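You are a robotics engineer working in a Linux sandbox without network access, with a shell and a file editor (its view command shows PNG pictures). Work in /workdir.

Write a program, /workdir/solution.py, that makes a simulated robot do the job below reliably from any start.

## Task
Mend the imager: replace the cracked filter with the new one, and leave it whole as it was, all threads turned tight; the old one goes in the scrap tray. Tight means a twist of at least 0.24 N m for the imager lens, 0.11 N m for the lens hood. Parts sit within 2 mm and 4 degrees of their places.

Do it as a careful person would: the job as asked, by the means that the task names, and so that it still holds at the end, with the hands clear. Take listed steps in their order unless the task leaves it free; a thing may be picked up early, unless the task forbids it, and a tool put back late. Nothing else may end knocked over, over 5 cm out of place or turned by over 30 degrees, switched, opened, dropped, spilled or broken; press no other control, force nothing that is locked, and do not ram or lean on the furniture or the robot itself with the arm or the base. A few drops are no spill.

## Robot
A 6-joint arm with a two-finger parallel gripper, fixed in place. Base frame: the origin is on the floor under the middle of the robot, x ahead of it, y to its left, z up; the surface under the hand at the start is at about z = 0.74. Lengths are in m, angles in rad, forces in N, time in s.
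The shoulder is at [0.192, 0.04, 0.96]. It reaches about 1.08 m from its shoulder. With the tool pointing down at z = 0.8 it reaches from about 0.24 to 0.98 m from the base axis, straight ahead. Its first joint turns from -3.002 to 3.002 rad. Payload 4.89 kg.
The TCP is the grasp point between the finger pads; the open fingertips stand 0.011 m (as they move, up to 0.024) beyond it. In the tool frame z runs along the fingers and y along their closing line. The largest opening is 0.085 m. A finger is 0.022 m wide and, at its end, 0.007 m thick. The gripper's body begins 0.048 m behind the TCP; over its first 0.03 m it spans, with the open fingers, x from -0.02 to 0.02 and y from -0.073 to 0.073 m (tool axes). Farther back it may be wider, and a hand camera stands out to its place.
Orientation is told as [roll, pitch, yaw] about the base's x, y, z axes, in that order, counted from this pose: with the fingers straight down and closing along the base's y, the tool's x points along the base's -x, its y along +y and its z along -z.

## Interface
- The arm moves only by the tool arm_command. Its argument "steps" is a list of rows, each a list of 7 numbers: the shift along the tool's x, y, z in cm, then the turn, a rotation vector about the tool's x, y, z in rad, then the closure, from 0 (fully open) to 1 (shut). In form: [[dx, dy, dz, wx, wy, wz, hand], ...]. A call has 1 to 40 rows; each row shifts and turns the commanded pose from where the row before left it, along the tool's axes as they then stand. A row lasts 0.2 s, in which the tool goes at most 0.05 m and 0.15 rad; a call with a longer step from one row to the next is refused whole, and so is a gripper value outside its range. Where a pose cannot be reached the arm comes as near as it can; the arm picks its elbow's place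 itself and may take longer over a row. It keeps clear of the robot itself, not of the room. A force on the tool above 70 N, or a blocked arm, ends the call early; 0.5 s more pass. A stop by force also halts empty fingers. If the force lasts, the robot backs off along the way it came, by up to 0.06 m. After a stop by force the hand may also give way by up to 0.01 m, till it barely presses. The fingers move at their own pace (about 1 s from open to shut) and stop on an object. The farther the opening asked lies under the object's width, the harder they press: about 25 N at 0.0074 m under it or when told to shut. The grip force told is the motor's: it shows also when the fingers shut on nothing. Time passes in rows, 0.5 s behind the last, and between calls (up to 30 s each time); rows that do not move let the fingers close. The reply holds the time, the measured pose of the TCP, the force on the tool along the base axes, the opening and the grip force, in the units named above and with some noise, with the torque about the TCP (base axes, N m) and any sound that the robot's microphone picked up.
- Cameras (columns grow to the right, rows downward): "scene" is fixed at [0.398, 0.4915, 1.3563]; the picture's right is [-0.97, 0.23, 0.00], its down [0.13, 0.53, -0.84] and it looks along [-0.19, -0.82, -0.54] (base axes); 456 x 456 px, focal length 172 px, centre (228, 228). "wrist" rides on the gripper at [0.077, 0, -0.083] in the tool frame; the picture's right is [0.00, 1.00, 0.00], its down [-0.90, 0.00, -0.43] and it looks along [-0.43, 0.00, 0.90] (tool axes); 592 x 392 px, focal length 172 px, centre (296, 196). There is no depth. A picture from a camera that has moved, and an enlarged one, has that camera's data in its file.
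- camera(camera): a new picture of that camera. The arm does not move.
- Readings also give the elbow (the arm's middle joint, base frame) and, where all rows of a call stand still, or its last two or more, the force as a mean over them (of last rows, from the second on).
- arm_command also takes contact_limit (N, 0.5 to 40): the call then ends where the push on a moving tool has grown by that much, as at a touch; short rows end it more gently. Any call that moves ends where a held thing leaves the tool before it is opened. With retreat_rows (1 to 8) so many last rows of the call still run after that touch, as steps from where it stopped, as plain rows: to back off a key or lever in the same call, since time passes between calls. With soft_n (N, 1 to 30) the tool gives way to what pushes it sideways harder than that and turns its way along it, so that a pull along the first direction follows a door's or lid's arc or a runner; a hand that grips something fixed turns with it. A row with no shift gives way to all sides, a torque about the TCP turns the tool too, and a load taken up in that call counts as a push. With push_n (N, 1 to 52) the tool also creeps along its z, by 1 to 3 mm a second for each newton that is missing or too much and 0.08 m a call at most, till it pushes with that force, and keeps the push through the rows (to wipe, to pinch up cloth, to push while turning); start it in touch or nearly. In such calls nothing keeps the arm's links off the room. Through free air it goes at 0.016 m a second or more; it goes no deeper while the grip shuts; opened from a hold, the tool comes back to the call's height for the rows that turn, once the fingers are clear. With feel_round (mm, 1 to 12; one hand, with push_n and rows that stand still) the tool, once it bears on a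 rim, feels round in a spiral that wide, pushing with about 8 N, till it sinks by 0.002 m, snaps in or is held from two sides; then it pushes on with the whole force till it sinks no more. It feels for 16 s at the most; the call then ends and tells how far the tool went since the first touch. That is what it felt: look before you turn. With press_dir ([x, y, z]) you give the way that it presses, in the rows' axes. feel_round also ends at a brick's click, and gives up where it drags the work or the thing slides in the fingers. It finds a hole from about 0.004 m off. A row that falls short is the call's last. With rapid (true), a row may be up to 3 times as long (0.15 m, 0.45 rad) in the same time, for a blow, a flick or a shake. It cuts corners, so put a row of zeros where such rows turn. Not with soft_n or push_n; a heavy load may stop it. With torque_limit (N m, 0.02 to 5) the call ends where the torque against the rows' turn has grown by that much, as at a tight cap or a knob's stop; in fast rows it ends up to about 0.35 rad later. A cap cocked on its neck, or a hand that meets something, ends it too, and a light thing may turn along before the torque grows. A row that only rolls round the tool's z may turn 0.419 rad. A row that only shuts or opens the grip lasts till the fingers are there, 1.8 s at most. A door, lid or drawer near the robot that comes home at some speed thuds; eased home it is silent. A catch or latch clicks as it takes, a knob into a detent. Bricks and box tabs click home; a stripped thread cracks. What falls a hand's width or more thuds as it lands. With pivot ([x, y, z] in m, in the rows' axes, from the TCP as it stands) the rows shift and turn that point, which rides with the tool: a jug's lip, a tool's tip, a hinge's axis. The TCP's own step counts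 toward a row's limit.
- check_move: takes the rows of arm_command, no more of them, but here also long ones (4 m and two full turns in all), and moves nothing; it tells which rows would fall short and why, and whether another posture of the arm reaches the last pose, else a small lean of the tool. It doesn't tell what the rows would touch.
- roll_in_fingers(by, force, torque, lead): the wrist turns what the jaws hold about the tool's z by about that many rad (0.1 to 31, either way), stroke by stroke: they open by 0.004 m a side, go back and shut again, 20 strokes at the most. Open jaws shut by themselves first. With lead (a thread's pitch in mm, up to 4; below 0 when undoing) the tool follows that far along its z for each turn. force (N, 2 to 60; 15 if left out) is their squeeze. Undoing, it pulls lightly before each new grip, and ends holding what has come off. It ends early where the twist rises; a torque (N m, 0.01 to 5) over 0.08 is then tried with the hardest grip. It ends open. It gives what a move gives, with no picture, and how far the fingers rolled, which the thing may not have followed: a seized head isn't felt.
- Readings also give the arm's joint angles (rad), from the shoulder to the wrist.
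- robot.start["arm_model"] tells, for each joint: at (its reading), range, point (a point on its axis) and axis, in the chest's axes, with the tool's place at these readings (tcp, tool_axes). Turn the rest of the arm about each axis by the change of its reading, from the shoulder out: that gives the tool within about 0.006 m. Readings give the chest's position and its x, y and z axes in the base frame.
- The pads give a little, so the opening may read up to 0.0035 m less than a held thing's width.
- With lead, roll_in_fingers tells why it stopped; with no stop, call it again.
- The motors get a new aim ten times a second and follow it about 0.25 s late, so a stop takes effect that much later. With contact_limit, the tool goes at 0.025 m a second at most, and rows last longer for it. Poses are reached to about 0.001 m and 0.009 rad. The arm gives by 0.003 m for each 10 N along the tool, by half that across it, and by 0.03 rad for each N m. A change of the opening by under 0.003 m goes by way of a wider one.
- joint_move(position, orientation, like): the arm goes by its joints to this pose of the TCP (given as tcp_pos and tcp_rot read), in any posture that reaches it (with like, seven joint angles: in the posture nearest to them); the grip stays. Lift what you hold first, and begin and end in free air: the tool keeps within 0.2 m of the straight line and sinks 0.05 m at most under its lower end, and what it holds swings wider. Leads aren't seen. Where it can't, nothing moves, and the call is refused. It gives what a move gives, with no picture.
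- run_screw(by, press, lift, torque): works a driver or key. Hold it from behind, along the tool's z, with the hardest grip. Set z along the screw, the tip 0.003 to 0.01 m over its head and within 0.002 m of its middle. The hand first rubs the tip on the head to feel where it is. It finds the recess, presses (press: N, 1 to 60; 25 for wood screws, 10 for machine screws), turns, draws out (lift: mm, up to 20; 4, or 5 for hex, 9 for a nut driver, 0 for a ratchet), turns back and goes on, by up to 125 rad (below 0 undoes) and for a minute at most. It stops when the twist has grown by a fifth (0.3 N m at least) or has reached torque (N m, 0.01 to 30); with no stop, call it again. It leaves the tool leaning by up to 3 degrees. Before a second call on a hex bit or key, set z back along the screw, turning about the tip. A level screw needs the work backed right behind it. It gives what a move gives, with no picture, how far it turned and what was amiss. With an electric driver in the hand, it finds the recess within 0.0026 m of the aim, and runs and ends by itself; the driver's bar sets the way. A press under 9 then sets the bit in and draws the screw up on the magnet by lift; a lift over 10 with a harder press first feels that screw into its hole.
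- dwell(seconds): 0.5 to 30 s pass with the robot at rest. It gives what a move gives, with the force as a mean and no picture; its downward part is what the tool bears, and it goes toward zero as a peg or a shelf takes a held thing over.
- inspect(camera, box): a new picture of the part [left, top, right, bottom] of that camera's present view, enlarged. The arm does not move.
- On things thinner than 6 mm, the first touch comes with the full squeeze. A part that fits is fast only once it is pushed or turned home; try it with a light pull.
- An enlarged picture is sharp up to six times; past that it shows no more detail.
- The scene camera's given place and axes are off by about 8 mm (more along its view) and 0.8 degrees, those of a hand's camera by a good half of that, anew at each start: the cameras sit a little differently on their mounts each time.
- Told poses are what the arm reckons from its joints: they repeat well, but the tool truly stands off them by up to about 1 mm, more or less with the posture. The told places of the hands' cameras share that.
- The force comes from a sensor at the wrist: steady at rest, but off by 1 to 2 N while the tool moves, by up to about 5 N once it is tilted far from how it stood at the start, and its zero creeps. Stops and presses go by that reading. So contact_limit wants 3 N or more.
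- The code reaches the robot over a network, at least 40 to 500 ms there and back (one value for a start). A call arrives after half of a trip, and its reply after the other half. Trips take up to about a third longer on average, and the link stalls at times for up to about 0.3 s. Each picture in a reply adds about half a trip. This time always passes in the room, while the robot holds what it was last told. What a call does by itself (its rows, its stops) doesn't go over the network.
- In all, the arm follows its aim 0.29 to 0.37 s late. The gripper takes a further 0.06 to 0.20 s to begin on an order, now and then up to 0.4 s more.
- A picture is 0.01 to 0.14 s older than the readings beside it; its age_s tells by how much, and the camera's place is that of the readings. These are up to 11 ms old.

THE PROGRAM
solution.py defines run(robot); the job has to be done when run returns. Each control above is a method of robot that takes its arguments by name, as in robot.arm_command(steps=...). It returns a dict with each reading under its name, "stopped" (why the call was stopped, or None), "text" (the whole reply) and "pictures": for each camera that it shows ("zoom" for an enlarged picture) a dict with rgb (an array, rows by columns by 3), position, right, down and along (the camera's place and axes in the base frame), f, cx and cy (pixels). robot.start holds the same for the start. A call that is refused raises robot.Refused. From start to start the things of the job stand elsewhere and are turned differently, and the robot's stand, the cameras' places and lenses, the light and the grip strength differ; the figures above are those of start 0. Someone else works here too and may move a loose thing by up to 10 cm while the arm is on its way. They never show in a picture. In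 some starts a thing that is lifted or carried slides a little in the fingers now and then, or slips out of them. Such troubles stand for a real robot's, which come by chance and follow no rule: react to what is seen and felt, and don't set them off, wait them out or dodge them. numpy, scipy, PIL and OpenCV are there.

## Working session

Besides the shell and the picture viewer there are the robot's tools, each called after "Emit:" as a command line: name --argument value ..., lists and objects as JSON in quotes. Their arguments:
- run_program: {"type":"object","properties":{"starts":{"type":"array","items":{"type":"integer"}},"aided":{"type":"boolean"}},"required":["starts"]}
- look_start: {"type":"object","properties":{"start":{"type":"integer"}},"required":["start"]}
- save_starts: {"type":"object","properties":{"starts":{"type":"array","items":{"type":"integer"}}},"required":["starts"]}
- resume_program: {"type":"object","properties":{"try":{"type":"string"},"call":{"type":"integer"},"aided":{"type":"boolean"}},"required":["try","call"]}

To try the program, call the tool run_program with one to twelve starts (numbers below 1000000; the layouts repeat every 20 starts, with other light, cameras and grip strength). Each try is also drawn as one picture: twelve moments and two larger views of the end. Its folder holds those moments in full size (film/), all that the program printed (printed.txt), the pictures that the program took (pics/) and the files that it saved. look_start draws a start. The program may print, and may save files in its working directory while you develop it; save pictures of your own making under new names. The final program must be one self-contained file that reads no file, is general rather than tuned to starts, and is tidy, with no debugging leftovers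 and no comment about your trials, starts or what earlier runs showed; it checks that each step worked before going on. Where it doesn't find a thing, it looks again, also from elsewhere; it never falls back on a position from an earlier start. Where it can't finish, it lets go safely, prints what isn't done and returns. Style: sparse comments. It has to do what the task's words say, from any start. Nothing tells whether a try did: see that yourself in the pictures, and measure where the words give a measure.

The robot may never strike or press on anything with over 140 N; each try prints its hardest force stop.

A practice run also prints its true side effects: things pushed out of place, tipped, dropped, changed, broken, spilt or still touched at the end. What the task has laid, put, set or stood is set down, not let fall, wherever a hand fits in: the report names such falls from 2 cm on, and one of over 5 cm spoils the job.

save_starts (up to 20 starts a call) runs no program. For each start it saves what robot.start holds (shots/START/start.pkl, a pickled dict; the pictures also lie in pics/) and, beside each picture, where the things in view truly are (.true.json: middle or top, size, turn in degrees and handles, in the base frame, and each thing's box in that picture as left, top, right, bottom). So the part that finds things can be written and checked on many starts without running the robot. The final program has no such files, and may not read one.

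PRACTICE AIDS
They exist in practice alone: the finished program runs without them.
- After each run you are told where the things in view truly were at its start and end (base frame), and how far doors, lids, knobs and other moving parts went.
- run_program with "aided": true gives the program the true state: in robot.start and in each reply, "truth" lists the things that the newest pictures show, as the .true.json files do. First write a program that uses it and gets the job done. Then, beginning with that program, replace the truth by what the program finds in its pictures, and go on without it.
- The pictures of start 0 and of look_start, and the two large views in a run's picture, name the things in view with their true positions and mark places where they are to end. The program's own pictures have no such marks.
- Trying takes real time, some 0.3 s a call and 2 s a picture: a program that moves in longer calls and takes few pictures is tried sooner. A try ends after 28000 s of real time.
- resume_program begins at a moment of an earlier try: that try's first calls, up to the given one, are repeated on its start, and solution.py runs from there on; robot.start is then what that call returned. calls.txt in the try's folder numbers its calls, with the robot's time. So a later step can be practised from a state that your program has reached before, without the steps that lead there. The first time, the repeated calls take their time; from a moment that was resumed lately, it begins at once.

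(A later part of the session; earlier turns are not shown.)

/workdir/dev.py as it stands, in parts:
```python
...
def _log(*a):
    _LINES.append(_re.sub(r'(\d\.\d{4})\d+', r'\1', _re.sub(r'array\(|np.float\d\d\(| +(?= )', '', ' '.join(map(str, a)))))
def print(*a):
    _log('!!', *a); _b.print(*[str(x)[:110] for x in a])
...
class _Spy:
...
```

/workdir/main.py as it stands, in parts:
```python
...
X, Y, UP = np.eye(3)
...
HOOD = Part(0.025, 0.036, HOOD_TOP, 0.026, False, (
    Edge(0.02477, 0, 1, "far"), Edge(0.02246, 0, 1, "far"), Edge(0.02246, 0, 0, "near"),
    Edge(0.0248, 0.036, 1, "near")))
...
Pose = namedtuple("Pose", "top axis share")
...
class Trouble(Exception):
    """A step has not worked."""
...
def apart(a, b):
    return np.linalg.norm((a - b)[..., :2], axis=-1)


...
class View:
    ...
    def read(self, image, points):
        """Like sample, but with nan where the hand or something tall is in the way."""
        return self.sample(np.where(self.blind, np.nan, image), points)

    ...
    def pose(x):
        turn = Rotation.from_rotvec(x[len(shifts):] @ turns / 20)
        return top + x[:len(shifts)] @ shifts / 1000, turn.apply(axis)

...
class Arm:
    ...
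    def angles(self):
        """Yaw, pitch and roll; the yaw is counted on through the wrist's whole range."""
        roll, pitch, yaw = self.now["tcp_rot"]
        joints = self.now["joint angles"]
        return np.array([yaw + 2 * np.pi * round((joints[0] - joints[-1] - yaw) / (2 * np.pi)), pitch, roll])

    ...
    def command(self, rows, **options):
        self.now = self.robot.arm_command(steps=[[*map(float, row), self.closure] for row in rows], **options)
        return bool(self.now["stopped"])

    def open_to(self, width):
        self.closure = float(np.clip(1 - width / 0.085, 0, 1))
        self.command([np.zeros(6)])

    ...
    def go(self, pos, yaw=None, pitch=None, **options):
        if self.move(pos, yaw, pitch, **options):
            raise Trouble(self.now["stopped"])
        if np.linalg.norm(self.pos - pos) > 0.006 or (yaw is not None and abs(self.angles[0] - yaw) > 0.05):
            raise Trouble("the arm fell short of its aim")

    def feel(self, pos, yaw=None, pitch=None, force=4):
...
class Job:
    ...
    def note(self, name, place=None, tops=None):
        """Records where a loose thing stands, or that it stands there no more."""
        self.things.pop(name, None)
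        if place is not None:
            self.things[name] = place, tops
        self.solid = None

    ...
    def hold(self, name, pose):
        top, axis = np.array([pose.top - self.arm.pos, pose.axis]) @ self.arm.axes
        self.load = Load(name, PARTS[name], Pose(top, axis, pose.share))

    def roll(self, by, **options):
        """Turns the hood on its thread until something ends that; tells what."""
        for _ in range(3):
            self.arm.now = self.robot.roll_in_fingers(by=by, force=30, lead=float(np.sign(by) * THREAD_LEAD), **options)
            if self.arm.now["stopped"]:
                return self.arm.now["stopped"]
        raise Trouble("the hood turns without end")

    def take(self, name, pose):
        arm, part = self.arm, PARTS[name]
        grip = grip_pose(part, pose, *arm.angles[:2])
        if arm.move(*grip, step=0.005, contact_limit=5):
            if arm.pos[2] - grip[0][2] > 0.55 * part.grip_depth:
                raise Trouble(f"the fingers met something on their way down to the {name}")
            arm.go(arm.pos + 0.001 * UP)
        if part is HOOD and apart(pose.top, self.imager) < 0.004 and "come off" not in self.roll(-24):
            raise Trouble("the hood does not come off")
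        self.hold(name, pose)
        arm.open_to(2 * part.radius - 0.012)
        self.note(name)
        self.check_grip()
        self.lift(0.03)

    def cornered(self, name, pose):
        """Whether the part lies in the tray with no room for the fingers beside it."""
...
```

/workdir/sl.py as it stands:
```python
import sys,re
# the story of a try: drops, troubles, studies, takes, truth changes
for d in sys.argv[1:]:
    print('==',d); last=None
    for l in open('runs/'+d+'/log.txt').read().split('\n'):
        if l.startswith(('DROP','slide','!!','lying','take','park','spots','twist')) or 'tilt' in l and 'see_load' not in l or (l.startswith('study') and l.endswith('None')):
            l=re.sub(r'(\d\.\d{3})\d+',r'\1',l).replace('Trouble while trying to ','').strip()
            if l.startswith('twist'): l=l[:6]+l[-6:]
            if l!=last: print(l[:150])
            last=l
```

Emit:
run_program --starts '[628]' --aided true

```text
start 628: the program ran to its end; ended at 640 s after 271 calls; force stops 0; side effects: none; picture: runs/039_start628/film.png
truly, at the start (base frame, m): new filter middle [0.338, 0.392, 0.747], turned -92.0 degrees; lamp ring middle [0.444, 0.585, 0.803], turned -90.0 degrees; imager lens middle [0.444, 0.585, 0.832], turned -90.0 degrees; lens hood middle [0.444, 0.585, 0.864], turned -90.0 degrees; cracked filter middle [0.444, 0.585, 0.861], turned -90.0 degrees; scrap tray inside top [0.434, 0.76, 0.744], turned 90.0 degrees; loan battery middle [0.514, 0.283, 0.753], turned -2.0 degrees; brown mailer left inner wall middle [0.388, 0.193, 0.741], turned to 0.0 degrees (shut 90.0, open 0.0); brown mailer left wall top middle [0.388, 0.165, 0.741], turned to -0.0 degrees (shut 90.0, open 0.0); brown mailer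 left outer wall middle [0.388, 0.137, 0.741], turned to -0.0 degrees (shut 90.0, open 0.0); brown mailer left back ear middle [0.463, 0.13, 0.741], turned to 0.0 degrees (shut 90.0, open 0.0); brown mailer left front ear middle [0.313, 0.13, 0.741], turned to -0.0 degrees (shut 90.0, open 0.0); brown mailer left lid wing middle [0.542, 0.122, 0.741], turned to 0.0 degrees (shut 90.0, open 0.0)
truly, at the end (base frame, m): new filter middle [0.444, 0.585, 0.861], turned -93.0 degrees; lamp ring middle [0.444, 0.585, 0.803], turned -90.0 degrees; imager lens middle [0.444, 0.585, 0.832], turned -90.0 degrees; lens hood middle [0.444, 0.585, 0.864], turned 20.0 degrees; cracked filter middle [0.435, 0.761, 0.751], turned -12.0 degrees; scrap tray inside top [0.434, 0.76, 0.744], turned 90.0 degrees; scrap tray middle [0.434, 0.76, 0.753], turned -90.0 degrees; leaflet middle [0.76, 0.632, 0.873], turned -79.0 degrees
truly, parts that move: brown mailer left inner wall turns from 90 (shut) to 0 (open) degrees: 0 at the start, 0 to 0 on the way, 0 at the end; brown mailer left wall top turns from 90 (shut) to 0 (open) degrees: -0 at the start, -0 to -0 on the way, -0 at the end; brown mailer left outer wall turns from 90 (shut) to 0 (open) degrees: -0 at the start, -0 to -0 on the way, -0 at the end; brown mailer left back ear turns from 90 (shut) to 0 (open) degrees: 0 at the start, 0 to 0 on the way, 0 at the end; brown mailer left front ear turns from 90 (shut) to 0 (open) degrees: -0 at the start, -0 to -0 on the way, -0 at the end; brown mailer left lid wing turns from 90 (shut) to 0 (open) degrees: 0 at the start, 0 to 0 on the way, 0 at the end; brown mailer back wall turns from 90 (shut) to 0 (open) degrees: -0 at the start, -0 to -0 on the way, -0 at the end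; brown mailer front wall turns from 90 (shut) to 0 (open) degrees: 0 at the start, 0 to 0 on the way, 0 at the end
Trouble while trying to take the hood off: stopped in row 1: the held thing left the tool; the commanded pose 
Trouble while trying to take the hood off: the hood is not in the fingers
```

```bash
cd /workdir && cat > devstate.py <<'E'
def run(robot):
    print(robot.start["text"][:900])
    r = robot.inspect(camera="wrist", box=[150, 80, 450, 280])
    for t in r.get("truth") or []:
        if t["name"] in ("lens hood", "new filter", "imager lens"):
            print(t["name"], t["centre"], "tilt", t["tilt"], "yaw", t["yaw"], t["foot_top_z"])
E
cp devstate.py solution.py
```

```text
(no output)
```

Emit:
resume_program --try "038_start628" --call 140 --aided true

```text
start 628: the program ran to its end; ended at 317 s after 1 calls; force stops 0; side effects: none; picture: runs/040_start628/film.png
truly, at the start (base frame, m): new filter middle [0.338, 0.392, 0.747], turned -92.0 degrees; lamp ring middle [0.444, 0.585, 0.803], turned -90.0 degrees; imager lens middle [0.444, 0.585, 0.832], turned -90.0 degrees; lens hood middle [0.444, 0.585, 0.864], turned -90.0 degrees; cracked filter middle [0.444, 0.585, 0.861], turned -90.0 degrees; scrap tray inside top [0.434, 0.76, 0.744], turned 90.0 degrees; loan battery middle [0.514, 0.283, 0.753], turned -2.0 degrees; brown mailer left inner wall middle [0.388, 0.193, 0.741], turned to 0.0 degrees (shut 90.0, open 0.0); brown mailer left wall top middle [0.388, 0.165, 0.741], turned to -0.0 degrees (shut 90.0, open 0.0); brown mailer left outer wall middle [0.388, 0.137, 0.741], turned to -0.0 degrees (shut 90.0, open 0.0); brown mailer left back ear middle [0.463, 0.13, 0.741], turned to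 0.0 degrees (shut 90.0, open 0.0); brown mailer left front ear middle [0.313, 0.13, 0.741], turned to -0.0 degrees (shut 90.0, open 0.0); brown mailer left lid wing middle [0.542, 0.122, 0.741], turned to 0.0 degrees (shut 90.0, open 0.0)
truly, at the end (base frame, m): new filter middle [0.444, 0.585, 0.861], turned -96.0 degrees; lamp ring middle [0.444, 0.585, 0.803], turned -90.0 degrees; imager lens middle [0.444, 0.585, 0.832], turned -90.0 degrees; lens hood middle [0.444, 0.585, 0.866], turned 13.0 degrees; cracked filter middle [0.434, 0.761, 0.751], turned -90.0 degrees; scrap tray inside top [0.434, 0.76, 0.744], turned 90.0 degrees; scrap tray middle [0.434, 0.76, 0.753], turned -90.0 degrees; leaflet middle [0.76, 0.632, 0.873], turned -79.0 degrees; loan battery middle [0.514, 0.283, 0.753], turned -2.0 degrees; brown mailer left inner wall middle [0.388, 0.193, 0.741], turned to 0.0 degrees (shut 90.0, open 0.0); brown mailer left wall top middle [0.388, 0.165, 0.741], turned to -0.0 degrees (shut 90.0, open 0.0)
truly, parts that move: brown mailer left inner wall turns from 90 (shut) to 0 (open) degrees: 0 at the start, 0 to 0 on the way, 0 at the end; brown mailer left wall top turns from 90 (shut) to 0 (open) degrees: -0 at the start, -0 to -0 on the way, -0 at the end; brown mailer left outer wall turns from 90 (shut) to 0 (open) degrees: -0 at the start, -0 to -0 on the way, -0 at the end; brown mailer left back ear turns from 90 (shut) to 0 (open) degrees: 0 at the start, 0 to 0 on the way, 0 at the end; brown mailer left front ear turns from 90 (shut) to 0 (open) degrees: -0 at the start, -0 to -0 on the way, -0 at the end; brown mailer left lid wing turns from 90 (shut) to 0 (open) degrees: 0 at the start, 0 to 0 on the way, 0 at the end; brown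 mailer front wall turns from 90 (shut) to 0 (open) degrees: 0 at the start, 0 to 0 on the way, 0 at the end
t: 316.2
tcp_pos: [0.4412, 0.5824, 0.8763]
tcp_rot: [0.007, -0.008, -2.969]
contact_force: [0.7, 0.1, 0.3]
wrist_torque: [-0.01, 0.1, 0.03]
gripper_width: 0.0639
grasp_force: 0.1
joint angles: [0.798, 0.607, 0.0, 1.468, 2.063, 1.571, -2.517]
elbow: [0.225, 0.1791, 1.3089]
joints allow a turn about the tool's z of: [5.585, -0.524]
chest position: [0.0001, 0.0001, 0.9599]
chest axes: [[1.0, 0.0, 0.0], [0.0, 1.0, 0.0], [0.0, 0.0, 1.0]]
new filter [0.444, 0.585, 0.861] tilt 0 yaw -96.0 [0.854, 0.868]
imager lens [0.444, 0.585, 0.832] tilt 0 yaw -90.0 [0.804, 0.86]
lens hood [0.444, 0.585, 0.866] tilt 0 yaw 13.0 [0.848, 0.884]
```

```bash
cd /workdir && cat > devstate.py <<'E'
def show(r):
    print(r["t"], r.get("stopped"), r["tcp_pos"], r["tcp_rot"], r["contact_force"], r["wrist_torque"], r["gripper_width"])
def run(robot):
    print(robot.start["text"][:420])
    show(robot.dwell(seconds=1))
    r = robot.inspect(camera="wrist", box=[150, 80, 450, 280])
    for t in r.get("truth") or []:
        if t["name"] in ("lens hood", "new filter", "imager lens"):
            print(t["name"], t["centre"], "tilt", t["tilt"], "yaw", t["yaw"], t["foot_top_z"])
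E
cp devstate.py solution.py
```

```text
(no output)
```

Emit:
resume_program --try "038_start628" --call 139 --aided true

```text
start 628: the program ran to its end; ended at 317 s after 2 calls; force stops 0; side effects: none; picture: runs/041_start628/film.png
truly, at the start (base frame, m): new filter middle [0.338, 0.392, 0.747], turned -92.0 degrees; lamp ring middle [0.444, 0.585, 0.803], turned -90.0 degrees; imager lens middle [0.444, 0.585, 0.832], turned -90.0 degrees; lens hood middle [0.444, 0.585, 0.864], turned -90.0 degrees; cracked filter middle [0.444, 0.585, 0.861], turned -90.0 degrees; scrap tray inside top [0.434, 0.76, 0.744], turned 90.0 degrees; loan battery middle [0.514, 0.283, 0.753], turned -2.0 degrees; brown mailer left inner wall middle [0.388, 0.193, 0.741], turned to 0.0 degrees (shut 90.0, open 0.0); brown mailer left wall top middle [0.388, 0.165, 0.741], turned to -0.0 degrees (shut 90.0, open 0.0); brown mailer left outer wall middle [0.388, 0.137, 0.741], turned to -0.0 degrees (shut 90.0, open 0.0); brown mailer left back ear middle [0.463, 0.13, 0.741], turned to 0.0 degrees (shut 90.0, open 0.0); brown mailer left front ear middle [0.313, 0.13, 0.741], turned to -0.0 degrees (shut 90.0, open 0.0); brown mailer left lid wing middle [0.542, 0.122, 0.741], turned to 0.0 degrees (shut 90.0, open 0.0)
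truly, at the end (base frame, m): new filter middle [0.444, 0.585, 0.861], turned -96.0 degrees; lamp ring middle [0.444, 0.585, 0.803], turned -90.0 degrees; imager lens middle [0.444, 0.585, 0.832], turned -90.0 degrees; lens hood middle [0.444, 0.585, 0.866], turned 13.0 degrees; cracked filter middle [0.434, 0.761, 0.751], turned -90.0 degrees; scrap tray inside top [0.434, 0.76, 0.744], turned 90.0 degrees; scrap tray middle [0.434, 0.76, 0.753], turned -90.0 degrees; leaflet middle [0.76, 0.632, 0.873], turned -79.0 degrees; loan battery middle [0.514, 0.283, 0.753], turned -2.0 degrees; brown mailer left inner wall middle [0.388, 0.193, 0.741], turned to 0.0 degrees (shut 90.0, open 0.0); brown mailer left wall top middle [0.388, 0.165, 0.741], turned to -0.0 degrees (shut 90.0, open 0.0)
truly, parts that move: brown mailer left inner wall turns from 90 (shut) to 0 (open) degrees: 0 at the start, 0 to 0 on the way, 0 at the end; brown mailer left wall top turns from 90 (shut) to 0 (open) degrees: -0 at the start, -0 to -0 on the way, -0 at the end; brown mailer left outer wall turns from 90 (shut) to 0 (open) degrees: -0 at the start, -0 to -0 on the way, -0 at the end; brown mailer left back ear turns from 90 (shut) to 0 (open) degrees: 0 at the start, 0 to 0 on the way, 0 at the end; brown mailer left front ear turns from 90 (shut) to 0 (open) degrees: -0 at the start, -0 to -0 on the way, -0 at the end; brown mailer left lid wing turns from 90 (shut) to 0 (open) degrees: 0 at the start, 0 to 0 on the way, 0 at the end; brown mailer front wall turns from 90 (shut) to 0 (open) degrees: 0 at the start, 0 to 0 on the way, 0 at the end
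t: 315.3
tcp_pos: [0.4419, 0.5847, 0.8807]
tcp_rot: [0.0, 0.021, -2.969]
contact_force: [0.3, 0.3, 0.2]
mean force: [0.37, 0.21, 0.27]
wrist_torque: [-0.04, 0.05, 0.02]
gripper_width: 0.0639
grasp_force: 0.1
joint angles: [0.805, 0.599, 0.0, 1.48, 2.096, 1.583, -2.51]
elbow: [0.2208, 0.177, 1.311]
joints allow a turn about the tool's z of: [5.585, -0.524]
chest position: [0.0001, 0.0001, 0.9599]
chest axes: [[1.0, 0.
316.9 None [0.4419, 0.5847, 0.8807] [0.0, 0.021, -2.969] [0.5, 0.1, 0.4] [-0.01, 0.1, 0.02] 0.0639
new filter [0.444, 0.585, 0.861] tilt 0 yaw -96.0 [0.854, 0.868]
imager lens [0.444, 0.585, 0.832] tilt 0 yaw -90.0 [0.804, 0.86]
lens hood [0.444, 0.585, 0.866] tilt 0 yaw 13.0 [0.848, 0.884]
```

Emit:
resume_program --try "038_start628" --call 136 --aided true

```text
start 628: the program ran to its end; ended at 313 s after 2 calls; force stops 0; side effects: ir hood is still touched; picture: runs/042_start628/film.png
truly, at the start (base frame, m): new filter middle [0.338, 0.392, 0.747], turned -92.0 degrees; lamp ring middle [0.444, 0.585, 0.803], turned -90.0 degrees; imager lens middle [0.444, 0.585, 0.832], turned -90.0 degrees; lens hood middle [0.444, 0.585, 0.864], turned -90.0 degrees; cracked filter middle [0.444, 0.585, 0.861], turned -90.0 degrees; scrap tray inside top [0.434, 0.76, 0.744], turned 90.0 degrees; loan battery middle [0.514, 0.283, 0.753], turned -2.0 degrees; brown mailer left inner wall middle [0.388, 0.193, 0.741], turned to 0.0 degrees (shut 90.0, open 0.0); brown mailer left wall top middle [0.388, 0.165, 0.741], turned to -0.0 degrees (shut 90.0, open 0.0); brown mailer left outer wall middle [0.388, 0.137, 0.741], turned to -0.0 degrees (shut 90.0, open 0.0); brown mailer left back ear middle [0.463, 0.13, 0.741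], turned to 0.0 degrees (shut 90.0, open 0.0); brown mailer left front ear middle [0.313, 0.13, 0.741], turned to -0.0 degrees (shut 90.0, open 0.0); brown mailer left lid wing middle [0.542, 0.122, 0.741], turned to 0.0 degrees (shut 90.0, open 0.0)
truly, at the end (base frame, m): new filter middle [0.444, 0.585, 0.861], turned -96.0 degrees; lamp ring middle [0.444, 0.585, 0.803], turned -90.0 degrees; imager lens middle [0.444, 0.585, 0.832], turned -90.0 degrees; lens hood middle [0.444, 0.585, 0.866], turned 13.0 degrees; cracked filter middle [0.434, 0.761, 0.751], turned -90.0 degrees; scrap tray inside top [0.434, 0.76, 0.744], turned 90.0 degrees; scrap tray middle [0.434, 0.76, 0.753], turned -90.0 degrees; leaflet middle [0.76, 0.632, 0.873], turned -79.0 degrees; loan battery middle [0.514, 0.283, 0.753], turned -2.0 degrees; brown mailer left inner wall middle [0.388, 0.193, 0.741], turned to 0.0 degrees (shut 90.0, open 0.0); brown mailer left wall top middle [0.388, 0.165, 0.741], turned to -0.0 degrees (shut 90.0, open 0.0)
truly, parts that move: brown mailer left inner wall turns from 90 (shut) to 0 (open) degrees: 0 at the start, 0 to 0 on the way, 0 at the end; brown mailer left wall top turns from 90 (shut) to 0 (open) degrees: -0 at the start, -0 to -0 on the way, -0 at the end; brown mailer left outer wall turns from 90 (shut) to 0 (open) degrees: -0 at the start, -0 to -0 on the way, -0 at the end; brown mailer left back ear turns from 90 (shut) to 0 (open) degrees: 0 at the start, 0 to 0 on the way, 0 at the end; brown mailer left front ear turns from 90 (shut) to 0 (open) degrees: -0 at the start, -0 to -0 on the way, -0 at the end; brown mailer left lid wing turns from 90 (shut) to 0 (open) degrees: 0 at the start, 0 to 0 on the way, 0 at the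 end; brown mailer front wall turns from 90 (shut) to 0 (open) degrees: 0 at the start, 0 to 0 on the way, 0 at the end
t: 311.3
tcp_pos: [0.4418, 0.5846, 0.8806]
tcp_rot: [0.0, 0.021, -2.969]
contact_force: [5.8, 6.8, 9.4]
mean force: [0.55, 0.21, 6.63]
wrist_torque: [-0.04, 0.13, 0.04]
gripper_width: 0.05
grasp_force: 32.4
joint angles: [0.805, 0.599, 0.0, 1.482, 2.096, 1.583, -2.512]
elbow: [0.2208, 0.177, 1.311]
joints allow a turn about the tool's z of: [5.585, -0.524]
the tool went since the first touch: [-0.0003, 0.0, -0.0008]

313.0 None [0.4418, 0.5846, 0.8806] [0.0, 0.023, -2.969] [5.5, 7.2, 8.8] [-0.06, 0.05, 0.02] 0.05
new filter [0.444, 0.585, 0.861] tilt 0 yaw -96.0 [0.854, 0.868]
imager lens [0.444, 0.585, 0.832] tilt 0 yaw -90.0 [0.804, 0.86]
lens hood [0.444, 0.585, 0.866] tilt 0 yaw 13.0 [0.848, 0.884]
```

```bash
cd /workdir && cat > devstate.py <<'E'
def show(r):
    print(r["t"], r.get("stopped"), r["tcp_pos"], r["tcp_rot"], r["contact_force"], r["wrist_torque"], r["gripper_width"], [l for l in r["text"].split("\n") if "rolled" in l or "sound" in l or "heard" in l])
def truth(robot):
    r = robot.inspect(camera="wrist", box=[150, 80, 450, 280])
    print("   ", "; ".join(f'{t["name"]} {t["centre"][2]} tilt {t["tilt"]} yaw {t["yaw"]}' for t in r.get("truth") or [] if t["name"] in ("lens hood", "new filter", "imager lens")))
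def run(robot):
    show(robot.start)
    truth(robot)
    for by in (-0.5, -1, -1, -2, -2, -4):
        r = robot.roll_in_fingers(by=by, force=30, lead=-0.75)
        show(r)
        truth(robot)
        if r["stopped"]:
            break
E
cp devstate.py solution.py
```

```text
(no output)
```

Emit:
resume_program --try "038_start628" --call 148 --aided true

```text
start 628: the program ran to its end; ended at 462 s after 13 calls; force stops 0; side effects: none; picture: runs/043_start628/film.png
truly, at the start (base frame, m): new filter middle [0.338, 0.392, 0.747], turned -92.0 degrees; lamp ring middle [0.444, 0.585, 0.803], turned -90.0 degrees; imager lens middle [0.444, 0.585, 0.832], turned -90.0 degrees; lens hood middle [0.444, 0.585, 0.864], turned -90.0 degrees; cracked filter middle [0.444, 0.585, 0.861], turned -90.0 degrees; scrap tray inside top [0.434, 0.76, 0.744], turned 90.0 degrees; loan battery middle [0.514, 0.283, 0.753], turned -2.0 degrees; brown mailer left inner wall middle [0.388, 0.193, 0.741], turned to 0.0 degrees (shut 90.0, open 0.0); brown mailer left wall top middle [0.388, 0.165, 0.741], turned to -0.0 degrees (shut 90.0, open 0.0); brown mailer left outer wall middle [0.388, 0.137, 0.741], turned to -0.0 degrees (shut 90.0, open 0.0); brown mailer left back ear middle [0.463, 0.13, 0.741], turned to 0.0 degrees (shut 90.0, open 0.0); brown mailer left front ear middle [0.313, 0.13, 0.741], turned to -0.0 degrees (shut 90.0, open 0.0); brown mailer left lid wing middle [0.542, 0.122, 0.741], turned to 0.0 degrees (shut 90.0, open 0.0)
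truly, at the end (base frame, m): new filter middle [0.444, 0.585, 0.862], turned 143.0 degrees; lamp ring middle [0.444, 0.585, 0.803], turned -90.0 degrees; imager lens middle [0.444, 0.585, 0.833], turned 149.0 degrees; lens hood middle [0.444, 0.585, 0.868], turned -106.0 degrees; cracked filter middle [0.434, 0.761, 0.751], turned -90.0 degrees; scrap tray middle [0.434, 0.76, 0.753], turned -90.0 degrees; leaflet middle [0.76, 0.632, 0.873], turned -79.0 degrees; loan battery middle [0.514, 0.283, 0.753], turned -2.0 degrees; brown mailer left inner wall middle [0.388, 0.193, 0.741], turned to 0.0 degrees (shut 90.0, open 0.0)
truly, parts that move: brown mailer left inner wall turns from 90 (shut) to 0 (open) degrees: 0 at the start, 0 to 0 on the way, 0 at the end; brown mailer left wall top turns from 90 (shut) to 0 (open) degrees: -0 at the start, -0 to -0 on the way, -0 at the end; brown mailer left outer wall turns from 90 (shut) to 0 (open) degrees: -0 at the start, -0 to -0 on the way, -0 at the end; brown mailer left back ear turns from 90 (shut) to 0 (open) degrees: 0 at the start, 0 to 0 on the way, 0 at the end; brown mailer left front ear turns from 90 (shut) to 0 (open) degrees: -0 at the start, -0 to -0 on the way, -0 at the end; brown mailer left lid wing turns from 90 (shut) to 0 (open) degrees: 0 at the start, 0 to 0 on the way, 0 at the end
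328.5 None [0.4435, 0.5855, 0.8826] [0.0, -0.007, 2.903] [0.3, 0.5, 0.4] [-0.07, 0.05, 0.03] 0.0619 []
    new filter 0.861 tilt 0 yaw -96.0; imager lens 0.832 tilt 0 yaw -90.0; lens hood 0.866 tilt 0 yaw 13.0
342.6 None [0.4434, 0.585, 0.8821] [0.0, -0.005, -2.903] [0.4, 0.1, 0.5] [-0.01, 0.07, 0.02] 0.0741 ['fingers rolled: -0.506']
    new filter 0.861 tilt 0 yaw -70.0; imager lens 0.832 tilt 0 yaw -64.0; lens hood 0.866 tilt 0 yaw 41.0
357.6 None [0.4436, 0.5851, 0.8828] [0.003, -0.005, -2.963] [0.4, -0.1, 0.4] [0.03, 0.06, 0.02] 0.0741 ['fingers rolled: -0.995']
    new filter 0.861 tilt 0 yaw -12.0; imager lens 0.832 tilt 0 yaw -6.0; lens hood 0.867 tilt 0 yaw 99.0
372.7 None [0.4438, 0.5851, 0.8831] [0.007, -0.003, -2.922] [0.0, 0.7, 0.6] [-0.12, 0.01, 0.03] 0.0734 ['fingers rolled: -0.995']
    new filter 0.861 tilt 0 yaw 45.0; imager lens 0.832 tilt 0 yaw 51.0; lens hood 0.867 tilt 0 yaw 156.0
399.4 None [0.4433, 0.5851, 0.8842] [0.014, 0.002, -3.023] [0.7, -0.1, 0.1] [0.0, 0.12, 0.02] 0.0741 ['fingers rolled: -2.007']
    new filter 0.862 tilt 0 yaw 160.0; imager lens 0.833 tilt 0 yaw 166.0; lens hood 0.867 tilt 0 yaw -89.0
426.4 None [0.4437, 0.5849, 0.8853] [0.0, 0.007, -3.129] [0.3, 0.1, 0.0] [-0.03, 0.05, 0.02] 0.0741 ['fingers rolled: -2.007']
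    new filter 0.862 tilt 0 yaw -85.0; imager lens 0.833 tilt 0 yaw -80.0; lens hood 0.867 tilt 0 yaw 25.0
461.4 None [0.4436, 0.5851, 0.8868] [-0.016, -0.007, 0.857] [0.7, -0.2, 0.7] [0.03, 0.12, 0.02] 0.0741 ['fingers rolled: -3.997']
    new filter 0.862 tilt 0 yaw 143.0; imager lens 0.833 tilt 0 yaw 149.0; lens hood 0.868 tilt 0 yaw -106.0
```

```bash
cd /workdir && python sl.py 039_start628 | head -40; cat > devstate_base.py <<'E'
import numpy as np
def show(r):
    print(r["t"], (r.get("stopped") or "")[:60], r["tcp_pos"], r["tcp_rot"][2], r["contact_force"], r["wrist_torque"][2], r["gripper_width"], [l for l in r["text"].split("\n") if "rolled" in l or "sound" in l or "heard" in l])
def truth(robot):
    r = robot.inspect(camera="wrist", box=[150, 80, 450, 280])
    print("   ", "; ".join(f'{t["name"]} {t["centre"][2]} tilt {t["tilt"]} yaw {t["yaw"]}' for t in r.get("truth") or [] if t["name"] in ("lens hood", "new filter", "imager lens")))
SHUT, OPEN = 1 - 0.038 / 0.085, 1 - 0.064 / 0.085
E
cat devstate_base.py - > solution.py <<'E'
def run(robot):
    show(robot.arm_command(steps=[[0]*6+[SHUT]]))
    for _ in range(3):
        show(robot.arm_command(steps=[[0,0,-0.1,0,0,0,SHUT]]*3+[[0]*6+[SHUT]]*2, contact_limit=12))
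    truth(robot)
E
```

```text
== 039_start628
[3] scene t=1.8 new filter [0.338, 0.392, 0.747] tilt 0 yaw -92.0; imager lens [0.444, 0.585, 0.832] tilt 0 yaw -90.0; lens hood [0.444, 0.585, 0.864]
[12] wrist t=13.7 scrap tray [0.434, 0.76, 0.753] tilt 0 yaw -90.0;
spots [[0.341, 0.403, 0.754]]
take hood [ 0.003 -0.002 -1. ] [ 3.454 0.003 -0.002 ] 0.049 grip 31.6
[65] zoom t=188.6 lens hood [0.631, 0.488, 0.766] tilt 86 yaw 82.0;
!! take the hood off: stopped in row 1: the held thing left the tool; the commanded pose is now the measured one
[72] wrist t=199.1 lens hood [0.633, 0.488, 0.765] tilt 90 yaw 91.0;
spots [[0.632, 0.496, 0.776], [0.215, 0.316, 0.776], [0.239, 0.349, 0.776], [0.206, 0.277, 0.776]]
lying H [0.632 0.495 0.776] [0.632 0.488 0.765] [-0.999 -0.004 0.015] 89 0.73
take hood [-0.961 -0.062 -0.266] [ 0.066 0.285 -0.002] 0.049 grip 32.7
park [ 0.002 0.272 -0.002]
[106] zoom t=264.0 lens hood [0.448, 0.426, 0.765] tilt 90 yaw 90.0;
spots [[0.452, 0.439, 0.776], [0.461, 0.478, 0.776], [0.434, 0.403, 0.776], [0.512, 0.325, 0.776]]
lying H [0.452 0.438 0.776] [0.447 0.427 0.765] [-0.999 0.009 0.012] 89 0.75
take hood [-0.602 0.007 -0.797] [-0.022 0.936 -0.007] 0.049 grip 32.9
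!! take the hood off: the hood is not in the fingers
[137] wrist t=327.2 lens hood [0.322, 0.646, 0.758] tilt 0 yaw 32.0;
spots [[0.326, 0.652, 0.776], [0.221, 0.322, 0.776], [0.239, 0.358, 0.776], [0.212, 0.283, 0.776]]
lying H [0.326 0.651 0.776] [0.321 0.647 0.758] [0. 0. 1.] 0 0.75
take hood [ 0.002 -0.002 -1. ] [-1.257 0.002 -0.002] 0.049 grip 33.2
[161] zoom t=372.1 lens hood [0.323, 0.497, 0.79] tilt 1 yaw 31.0;
[163] zoom t=374.4 lens hood [0.324, 0.498, 0.773] tilt 0 yaw 31.0;
[166] zoom t=378.1 lens hood [0.323, 0.497, 0.758] tilt 1 yaw 31.0;
[171] wrist t=384.9 lens hood [0.323, 0.497, 0.758] tilt 0 yaw 31.0;
take old filter [-0.004 0.002 -1. ] [-1.3 -0.004 0.002] 0.038 grip 31.5
[180] zoom t=400.5 cracked filter [0.436, 0.762, 0.785] tilt 0 yaw -12.0;
[182] zoom t=402.6 cracked filter [0.435, 0.761, 0.767] tilt 1 yaw -12.0;
[185] zoom t=406.4 cracked filter [0.435, 0.761, 0.751] tilt 0 yaw -12.0;
take new filter [ 0.001 -0.002 -1. ] [-0.979 0.001 -0.002] 0.039 grip 32.8
[204] zoom t=435.9 new filter [0.444, 0.585, 0.9] tilt 0 yaw -93.0;
[206] zoom t=438.1 new filter [0.444, 0.585, 0.882] tilt 0 yaw -94.0;
[209] zoom t=442.3 new filter [0.444, 0.585, 0.861] tilt 0 yaw -93.0;
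take hood [-0.002 -0.009 -1. ] [-0.951 -0.002 0.003] 0.049 grip 33.3
[223] zoom t=464.4 lens hood [0.445, 0.584, 0.919] tilt 0 yaw 21.0;
[225] zoom t=466.8 lens hood [0.444, 0.585, 0.9] tilt 0 yaw 21.0;
[228] zoom t=472.0 lens hood [0.444, 0.585, 0.87] tilt 0 yaw 21.0;
[230] zoom t=490.1 lens hood [0.444, 0.585, 0.866] tilt 0 yaw 22.0;
twist st 0.2
twist t 0.21
```

Emit:
resume_program --try "038_start628" --call 148 --aided true

```text
start 628: the program ran to its end; ended at 335 s after 5 calls; force stops 0; side effects: ir hood is still touched; picture: runs/044_start628/film.png
truly, at the start (base frame, m): new filter middle [0.338, 0.392, 0.747], turned -92.0 degrees; lamp ring middle [0.444, 0.585, 0.803], turned -90.0 degrees; imager lens middle [0.444, 0.585, 0.832], turned -90.0 degrees; lens hood middle [0.444, 0.585, 0.864], turned -90.0 degrees; cracked filter middle [0.444, 0.585, 0.861], turned -90.0 degrees; scrap tray inside top [0.434, 0.76, 0.744], turned 90.0 degrees; loan battery middle [0.514, 0.283, 0.753], turned -2.0 degrees; brown mailer left inner wall middle [0.388, 0.193, 0.741], turned to 0.0 degrees (shut 90.0, open 0.0); brown mailer left wall top middle [0.388, 0.165, 0.741], turned to -0.0 degrees (shut 90.0, open 0.0); brown mailer left outer wall middle [0.388, 0.137, 0.741], turned to -0.0 degrees (shut 90.0, open 0.0); brown mailer left back ear middle [0.463, 0.13, 0.741], turned to 0.0 degrees (shut 90.0, open 0.0); brown mailer left front ear middle [0.313, 0.13, 0.741], turned to -0.0 degrees (shut 90.0, open 0.0); brown mailer left lid wing middle [0.542, 0.122, 0.741], turned to 0.0 degrees (shut 90.0, open 0.0)
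truly, at the end (base frame, m): new filter middle [0.444, 0.585, 0.861], turned -96.0 degrees; lamp ring middle [0.444, 0.585, 0.803], turned -90.0 degrees; imager lens middle [0.444, 0.585, 0.832], turned -90.0 degrees; lens hood middle [0.444, 0.585, 0.875], turned 13.0 degrees; cracked filter middle [0.434, 0.761, 0.751], turned -90.0 degrees; scrap tray inside top [0.434, 0.76, 0.744], turned 90.0 degrees; scrap tray middle [0.434, 0.76, 0.753], turned -90.0 degrees; leaflet middle [0.76, 0.632, 0.873], turned -79.0 degrees; loan battery middle [0.514, 0.283, 0.753], turned -2.0 degrees; brown mailer left inner wall middle [0.388, 0.193, 0.741], turned to 0.0 degrees (shut 90.0, open 0.0)
truly, parts that move: brown mailer left inner wall turns from 90 (shut) to 0 (open) degrees: 0 at the start, 0 to 0 on the way, 0 at the end; brown mailer left wall top turns from 90 (shut) to 0 (open) degrees: -0 at the start, -0 to -0 on the way, -0 at the end; brown mailer left outer wall turns from 90 (shut) to 0 (open) degrees: -0 at the start, -0 to -0 on the way, -0 at the end; brown mailer left back ear turns from 90 (shut) to 0 (open) degrees: 0 at the start, 0 to 0 on the way, 0 at the end; brown mailer left front ear turns from 90 (shut) to 0 (open) degrees: -0 at the start, -0 to -0 on the way, -0 at the end; brown mailer left lid wing turns from 90 (shut) to 0 (open) degrees: 0 at the start, 0 to 0 on the way, 0 at the end
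329.9  [0.4433, 0.5852, 0.8815] 2.903 [0.5, 0.1, 0.6] 0.03 0.05 []
331.6  [0.4435, 0.5851, 0.8847] 2.903 [0.3, 0.5, 0.0] 0.03 0.05 []
333.4  [0.4433, 0.5852, 0.8874] 2.903 [0.3, 0.4, 0.0] 0.02 0.05 []
335.1  [0.4433, 0.5852, 0.8905] 2.902 [0.3, 0.2, 0.0] 0.01 0.05 []
    new filter 0.861 tilt 0 yaw -96.0; imager lens 0.832 tilt 0 yaw -90.0; lens hood 0.875 tilt 0 yaw 13.0
```

```bash
cd /workdir && cp main.py main_v5.py && python - <<'E'
s=open('main.py').read()
old='''        if self.move(pos, yaw, pitch, **options):
            raise Trouble(self.now["stopped"])
        if np.linalg.norm(self.pos - pos) > 0.006 or (yaw is not None and abs(self.angles[0] - yaw) > 0.05):
            raise Trouble("the arm fell short of its aim")
'''
new='''        for tolerance in (0.003, 0.006):
            if self.move(pos, yaw, pitch, **options):
                raise Trouble(self.now["stopped"])
            if np.linalg.norm(self.pos - pos) < tolerance and (yaw is None or abs(self.angles[0] - yaw) < 0.05):
                return
        raise Trouble("the arm fell short of its aim")
'''
assert old in s; s=s.replace(old,new)
old='''        if part is HOOD and apart(pose.top, self.imager) < 0.004 and "come off" not in self.roll(-24):
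            raise Trouble("the hood does not come off")
        self.hold(name, pose)
        arm.open_to(2 * part.radius - 0.012)
        self.note(name)
'''
new='''        arm.open_to(2 * part.radius - 0.012)
        if part is HOOD and apart(pose.top, self.imager) < 0.004:
            self.unscrew()
        self.hold(name, pose)
        self.note(name)
'''
assert old in s; s=s.replace(old,new)
old='''    def take(self, name, pose):
'''
new='''    def unscrew(self):
        """Undoes the gripped hood unless a light pull shows it free, when turning it back would undo the lens."""
        arm, rest = self.arm, self.arm.now["contact_force"][2]
        arm.command([[0, 0, -0.1, 0, 0, 0]] * 3 + [np.zeros(6)] * 3)
        if rest - arm.now["contact_force"][2] > 3:
            arm.command([[0, 0, 0.1, 0, 0, 0]] * 3)
            if "come off" not in self.roll(-24):
                raise Trouble("the hood does not come off")
            arm.command([np.zeros(6)])

    def take(self, name, pose):
'''
assert old in s; s=s.replace(old,new)
open('main.py','w').write(s)
d=open('dev.py').read()
d+='''
_unscrew = Job.unscrew
def unscrew(s):
    v, s.robot.verbose = s.robot.verbose, 1
    try:
        return _unscrew(s)
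    finally:
        s.robot.verbose = v
Job.unscrew = unscrew
_move = Arm.move
def move(s, pos, *a, **k):
    r = _move(s, pos, *a, **k)
    if not r and np.linalg.norm(s.pos - pos) > 0.002: _log('off', round(1000 * np.linalg.norm(s.pos - pos), 1), k)
    return r
Arm.move = move
VERBOSE = 0
'''
open('dev.py','w').write(d)
E
cat runs/0*/printed.txt | grep -E "left the tool|not in the fingers" | sed 's/Trouble while trying to //; s/stopped in row [0-9]*: //' | cut -c1-70 | sort | uniq -c
python - <<'E'
s=open('/workdir/main.py').read()+open('/workdir/dev.py').read()
s+='''
def run(robot):
    spy = _Spy(robot)
    job = Job.__new__(Job)
    job.robot, job.arm = spy, Arm(spy)
    job.imager, job.load, job.things = np.array([0.4437, 0.585, 0.74]), None, {}
    job.arm.closure = 1 - 0.062 / 0.085
    job.take("hood", Pose(job.imager + 0.1443 * UP, UP, 1.0))
    spy.inspect(camera="wrist", box=[150, 80, 450, 280])
    for l in _LINES: _b.print(l[:200])
'''
open('/workdir/solution.py','w').write(s)
E
```

```text
      1   [64] t=191.6 arm_command stopped: the held thing left the tool; the 
      1 fit_new_filter: the filter is not in the fingers
      1 park_hood: the held thing left the tool; the commanded pose is now the
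      1 scrap the old filter: the held thing left the tool; the commanded po
      3 scrap the old filter: the old filter is not in the fingers
      1 screw the hood on: the held thing left the tool; the commanded pose 
      4 seat the new filter: the held thing left the tool; the commanded pos
      2 seat the new filter: the held thing left the tool; the commanded pose 
      4 seat the new filter: the new filter is not in the fingers
      2 take the hood off: the held thing left the tool; the commanded pose 
      5 take the hood off: the hood is not in the fingers
```

Emit:
resume_program --try "038_start628" --call 148 --aided true

```text
start 628: the program ran to its end; ended at 335 s after 5 calls; force stops 0; side effects: ir hood is still touched; picture: runs/045_start628/film.png
truly, at the start (base frame, m): new filter middle [0.338, 0.392, 0.747], turned -92.0 degrees; lamp ring middle [0.444, 0.585, 0.803], turned -90.0 degrees; imager lens middle [0.444, 0.585, 0.832], turned -90.0 degrees; lens hood middle [0.444, 0.585, 0.864], turned -90.0 degrees; cracked filter middle [0.444, 0.585, 0.861], turned -90.0 degrees; scrap tray inside top [0.434, 0.76, 0.744], turned 90.0 degrees; loan battery middle [0.514, 0.283, 0.753], turned -2.0 degrees; brown mailer left inner wall middle [0.388, 0.193, 0.741], turned to 0.0 degrees (shut 90.0, open 0.0); brown mailer left wall top middle [0.388, 0.165, 0.741], turned to -0.0 degrees (shut 90.0, open 0.0); brown mailer left outer wall middle [0.388, 0.137, 0.741], turned to -0.0 degrees (shut 90.0, open 0.0); brown mailer left back ear middle [0.463, 0.13, 0.741], turned to 0.0 degrees (shut 90.0, open 0.0); brown mailer left front ear middle [0.313, 0.13, 0.741], turned to -0.0 degrees (shut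 90.0, open 0.0); brown mailer left lid wing middle [0.542, 0.122, 0.741], turned to 0.0 degrees (shut 90.0, open 0.0)
truly, at the end (base frame, m): new filter middle [0.444, 0.585, 0.861], turned -96.0 degrees; lamp ring middle [0.444, 0.585, 0.803], turned -90.0 degrees; imager lens middle [0.444, 0.585, 0.832], turned -90.0 degrees; lens hood middle [0.444, 0.585, 0.899], turned 13.0 degrees; cracked filter middle [0.434, 0.761, 0.751], turned -90.0 degrees; scrap tray inside top [0.434, 0.76, 0.744], turned 90.0 degrees; scrap tray middle [0.434, 0.76, 0.753], turned -90.0 degrees; leaflet middle [0.76, 0.632, 0.873], turned -79.0 degrees; loan battery middle [0.514, 0.283, 0.753], turned -2.0 degrees; brown mailer left inner wall middle [0.388, 0.193, 0.741], turned to 0.0 degrees (shut 90.0, open 0.0)
truly, parts that move: brown mailer left inner wall turns from 90 (shut) to 0 (open) degrees: 0 at the start, 0 to 0 on the way, 0 at the end; brown mailer left wall top turns from 90 (shut) to 0 (open) degrees: -0 at the start, -0 to -0 on the way, -0 at the end; brown mailer left outer wall turns from 90 (shut) to 0 (open) degrees: -0 at the start, -0 to -0 on the way, -0 at the end; brown mailer left back ear turns from 90 (shut) to 0 (open) degrees: 0 at the start, 0 to 0 on the way, 0 at the end; brown mailer left front ear turns from 90 (shut) to 0 (open) degrees: -0 at the start, -0 to -0 on the way, -0 at the end; brown mailer left lid wing turns from 90 (shut) to 0 (open) degrees: 0 at the start, 0 to 0 on the way, 0 at the end
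 [3] t=332.8 cmd 6 rows [ 0. 0. -0.3 0. 0. 0. ] p=[0.4435, 0.5853, 0.8829] rot=[0.0, -0.005, 2.903] F=[0.2, 0.6, 0.1] T=[-0.09, 0.04, 0.02] w=0.05
take hood [-0.005 0. -1. ] [ 2.903 -0.005 0. ] 0.05 grip 32.8
 [5] zoom t=334.9 new filter [0.444, 0.585, 0.861] tilt 0 yaw -96.0; imager lens [0.444, 0.585, 0.832] tilt 0 yaw -90.0; lens hood [0.444, 0.585, 0.899] tilt 0 yaw 13.0; cracked filter [0.434, 0.761,
```

```bash
cd /workdir && cat main.py dev.py > solution.py && python -c "import solution"
```

```text
(no output)
```

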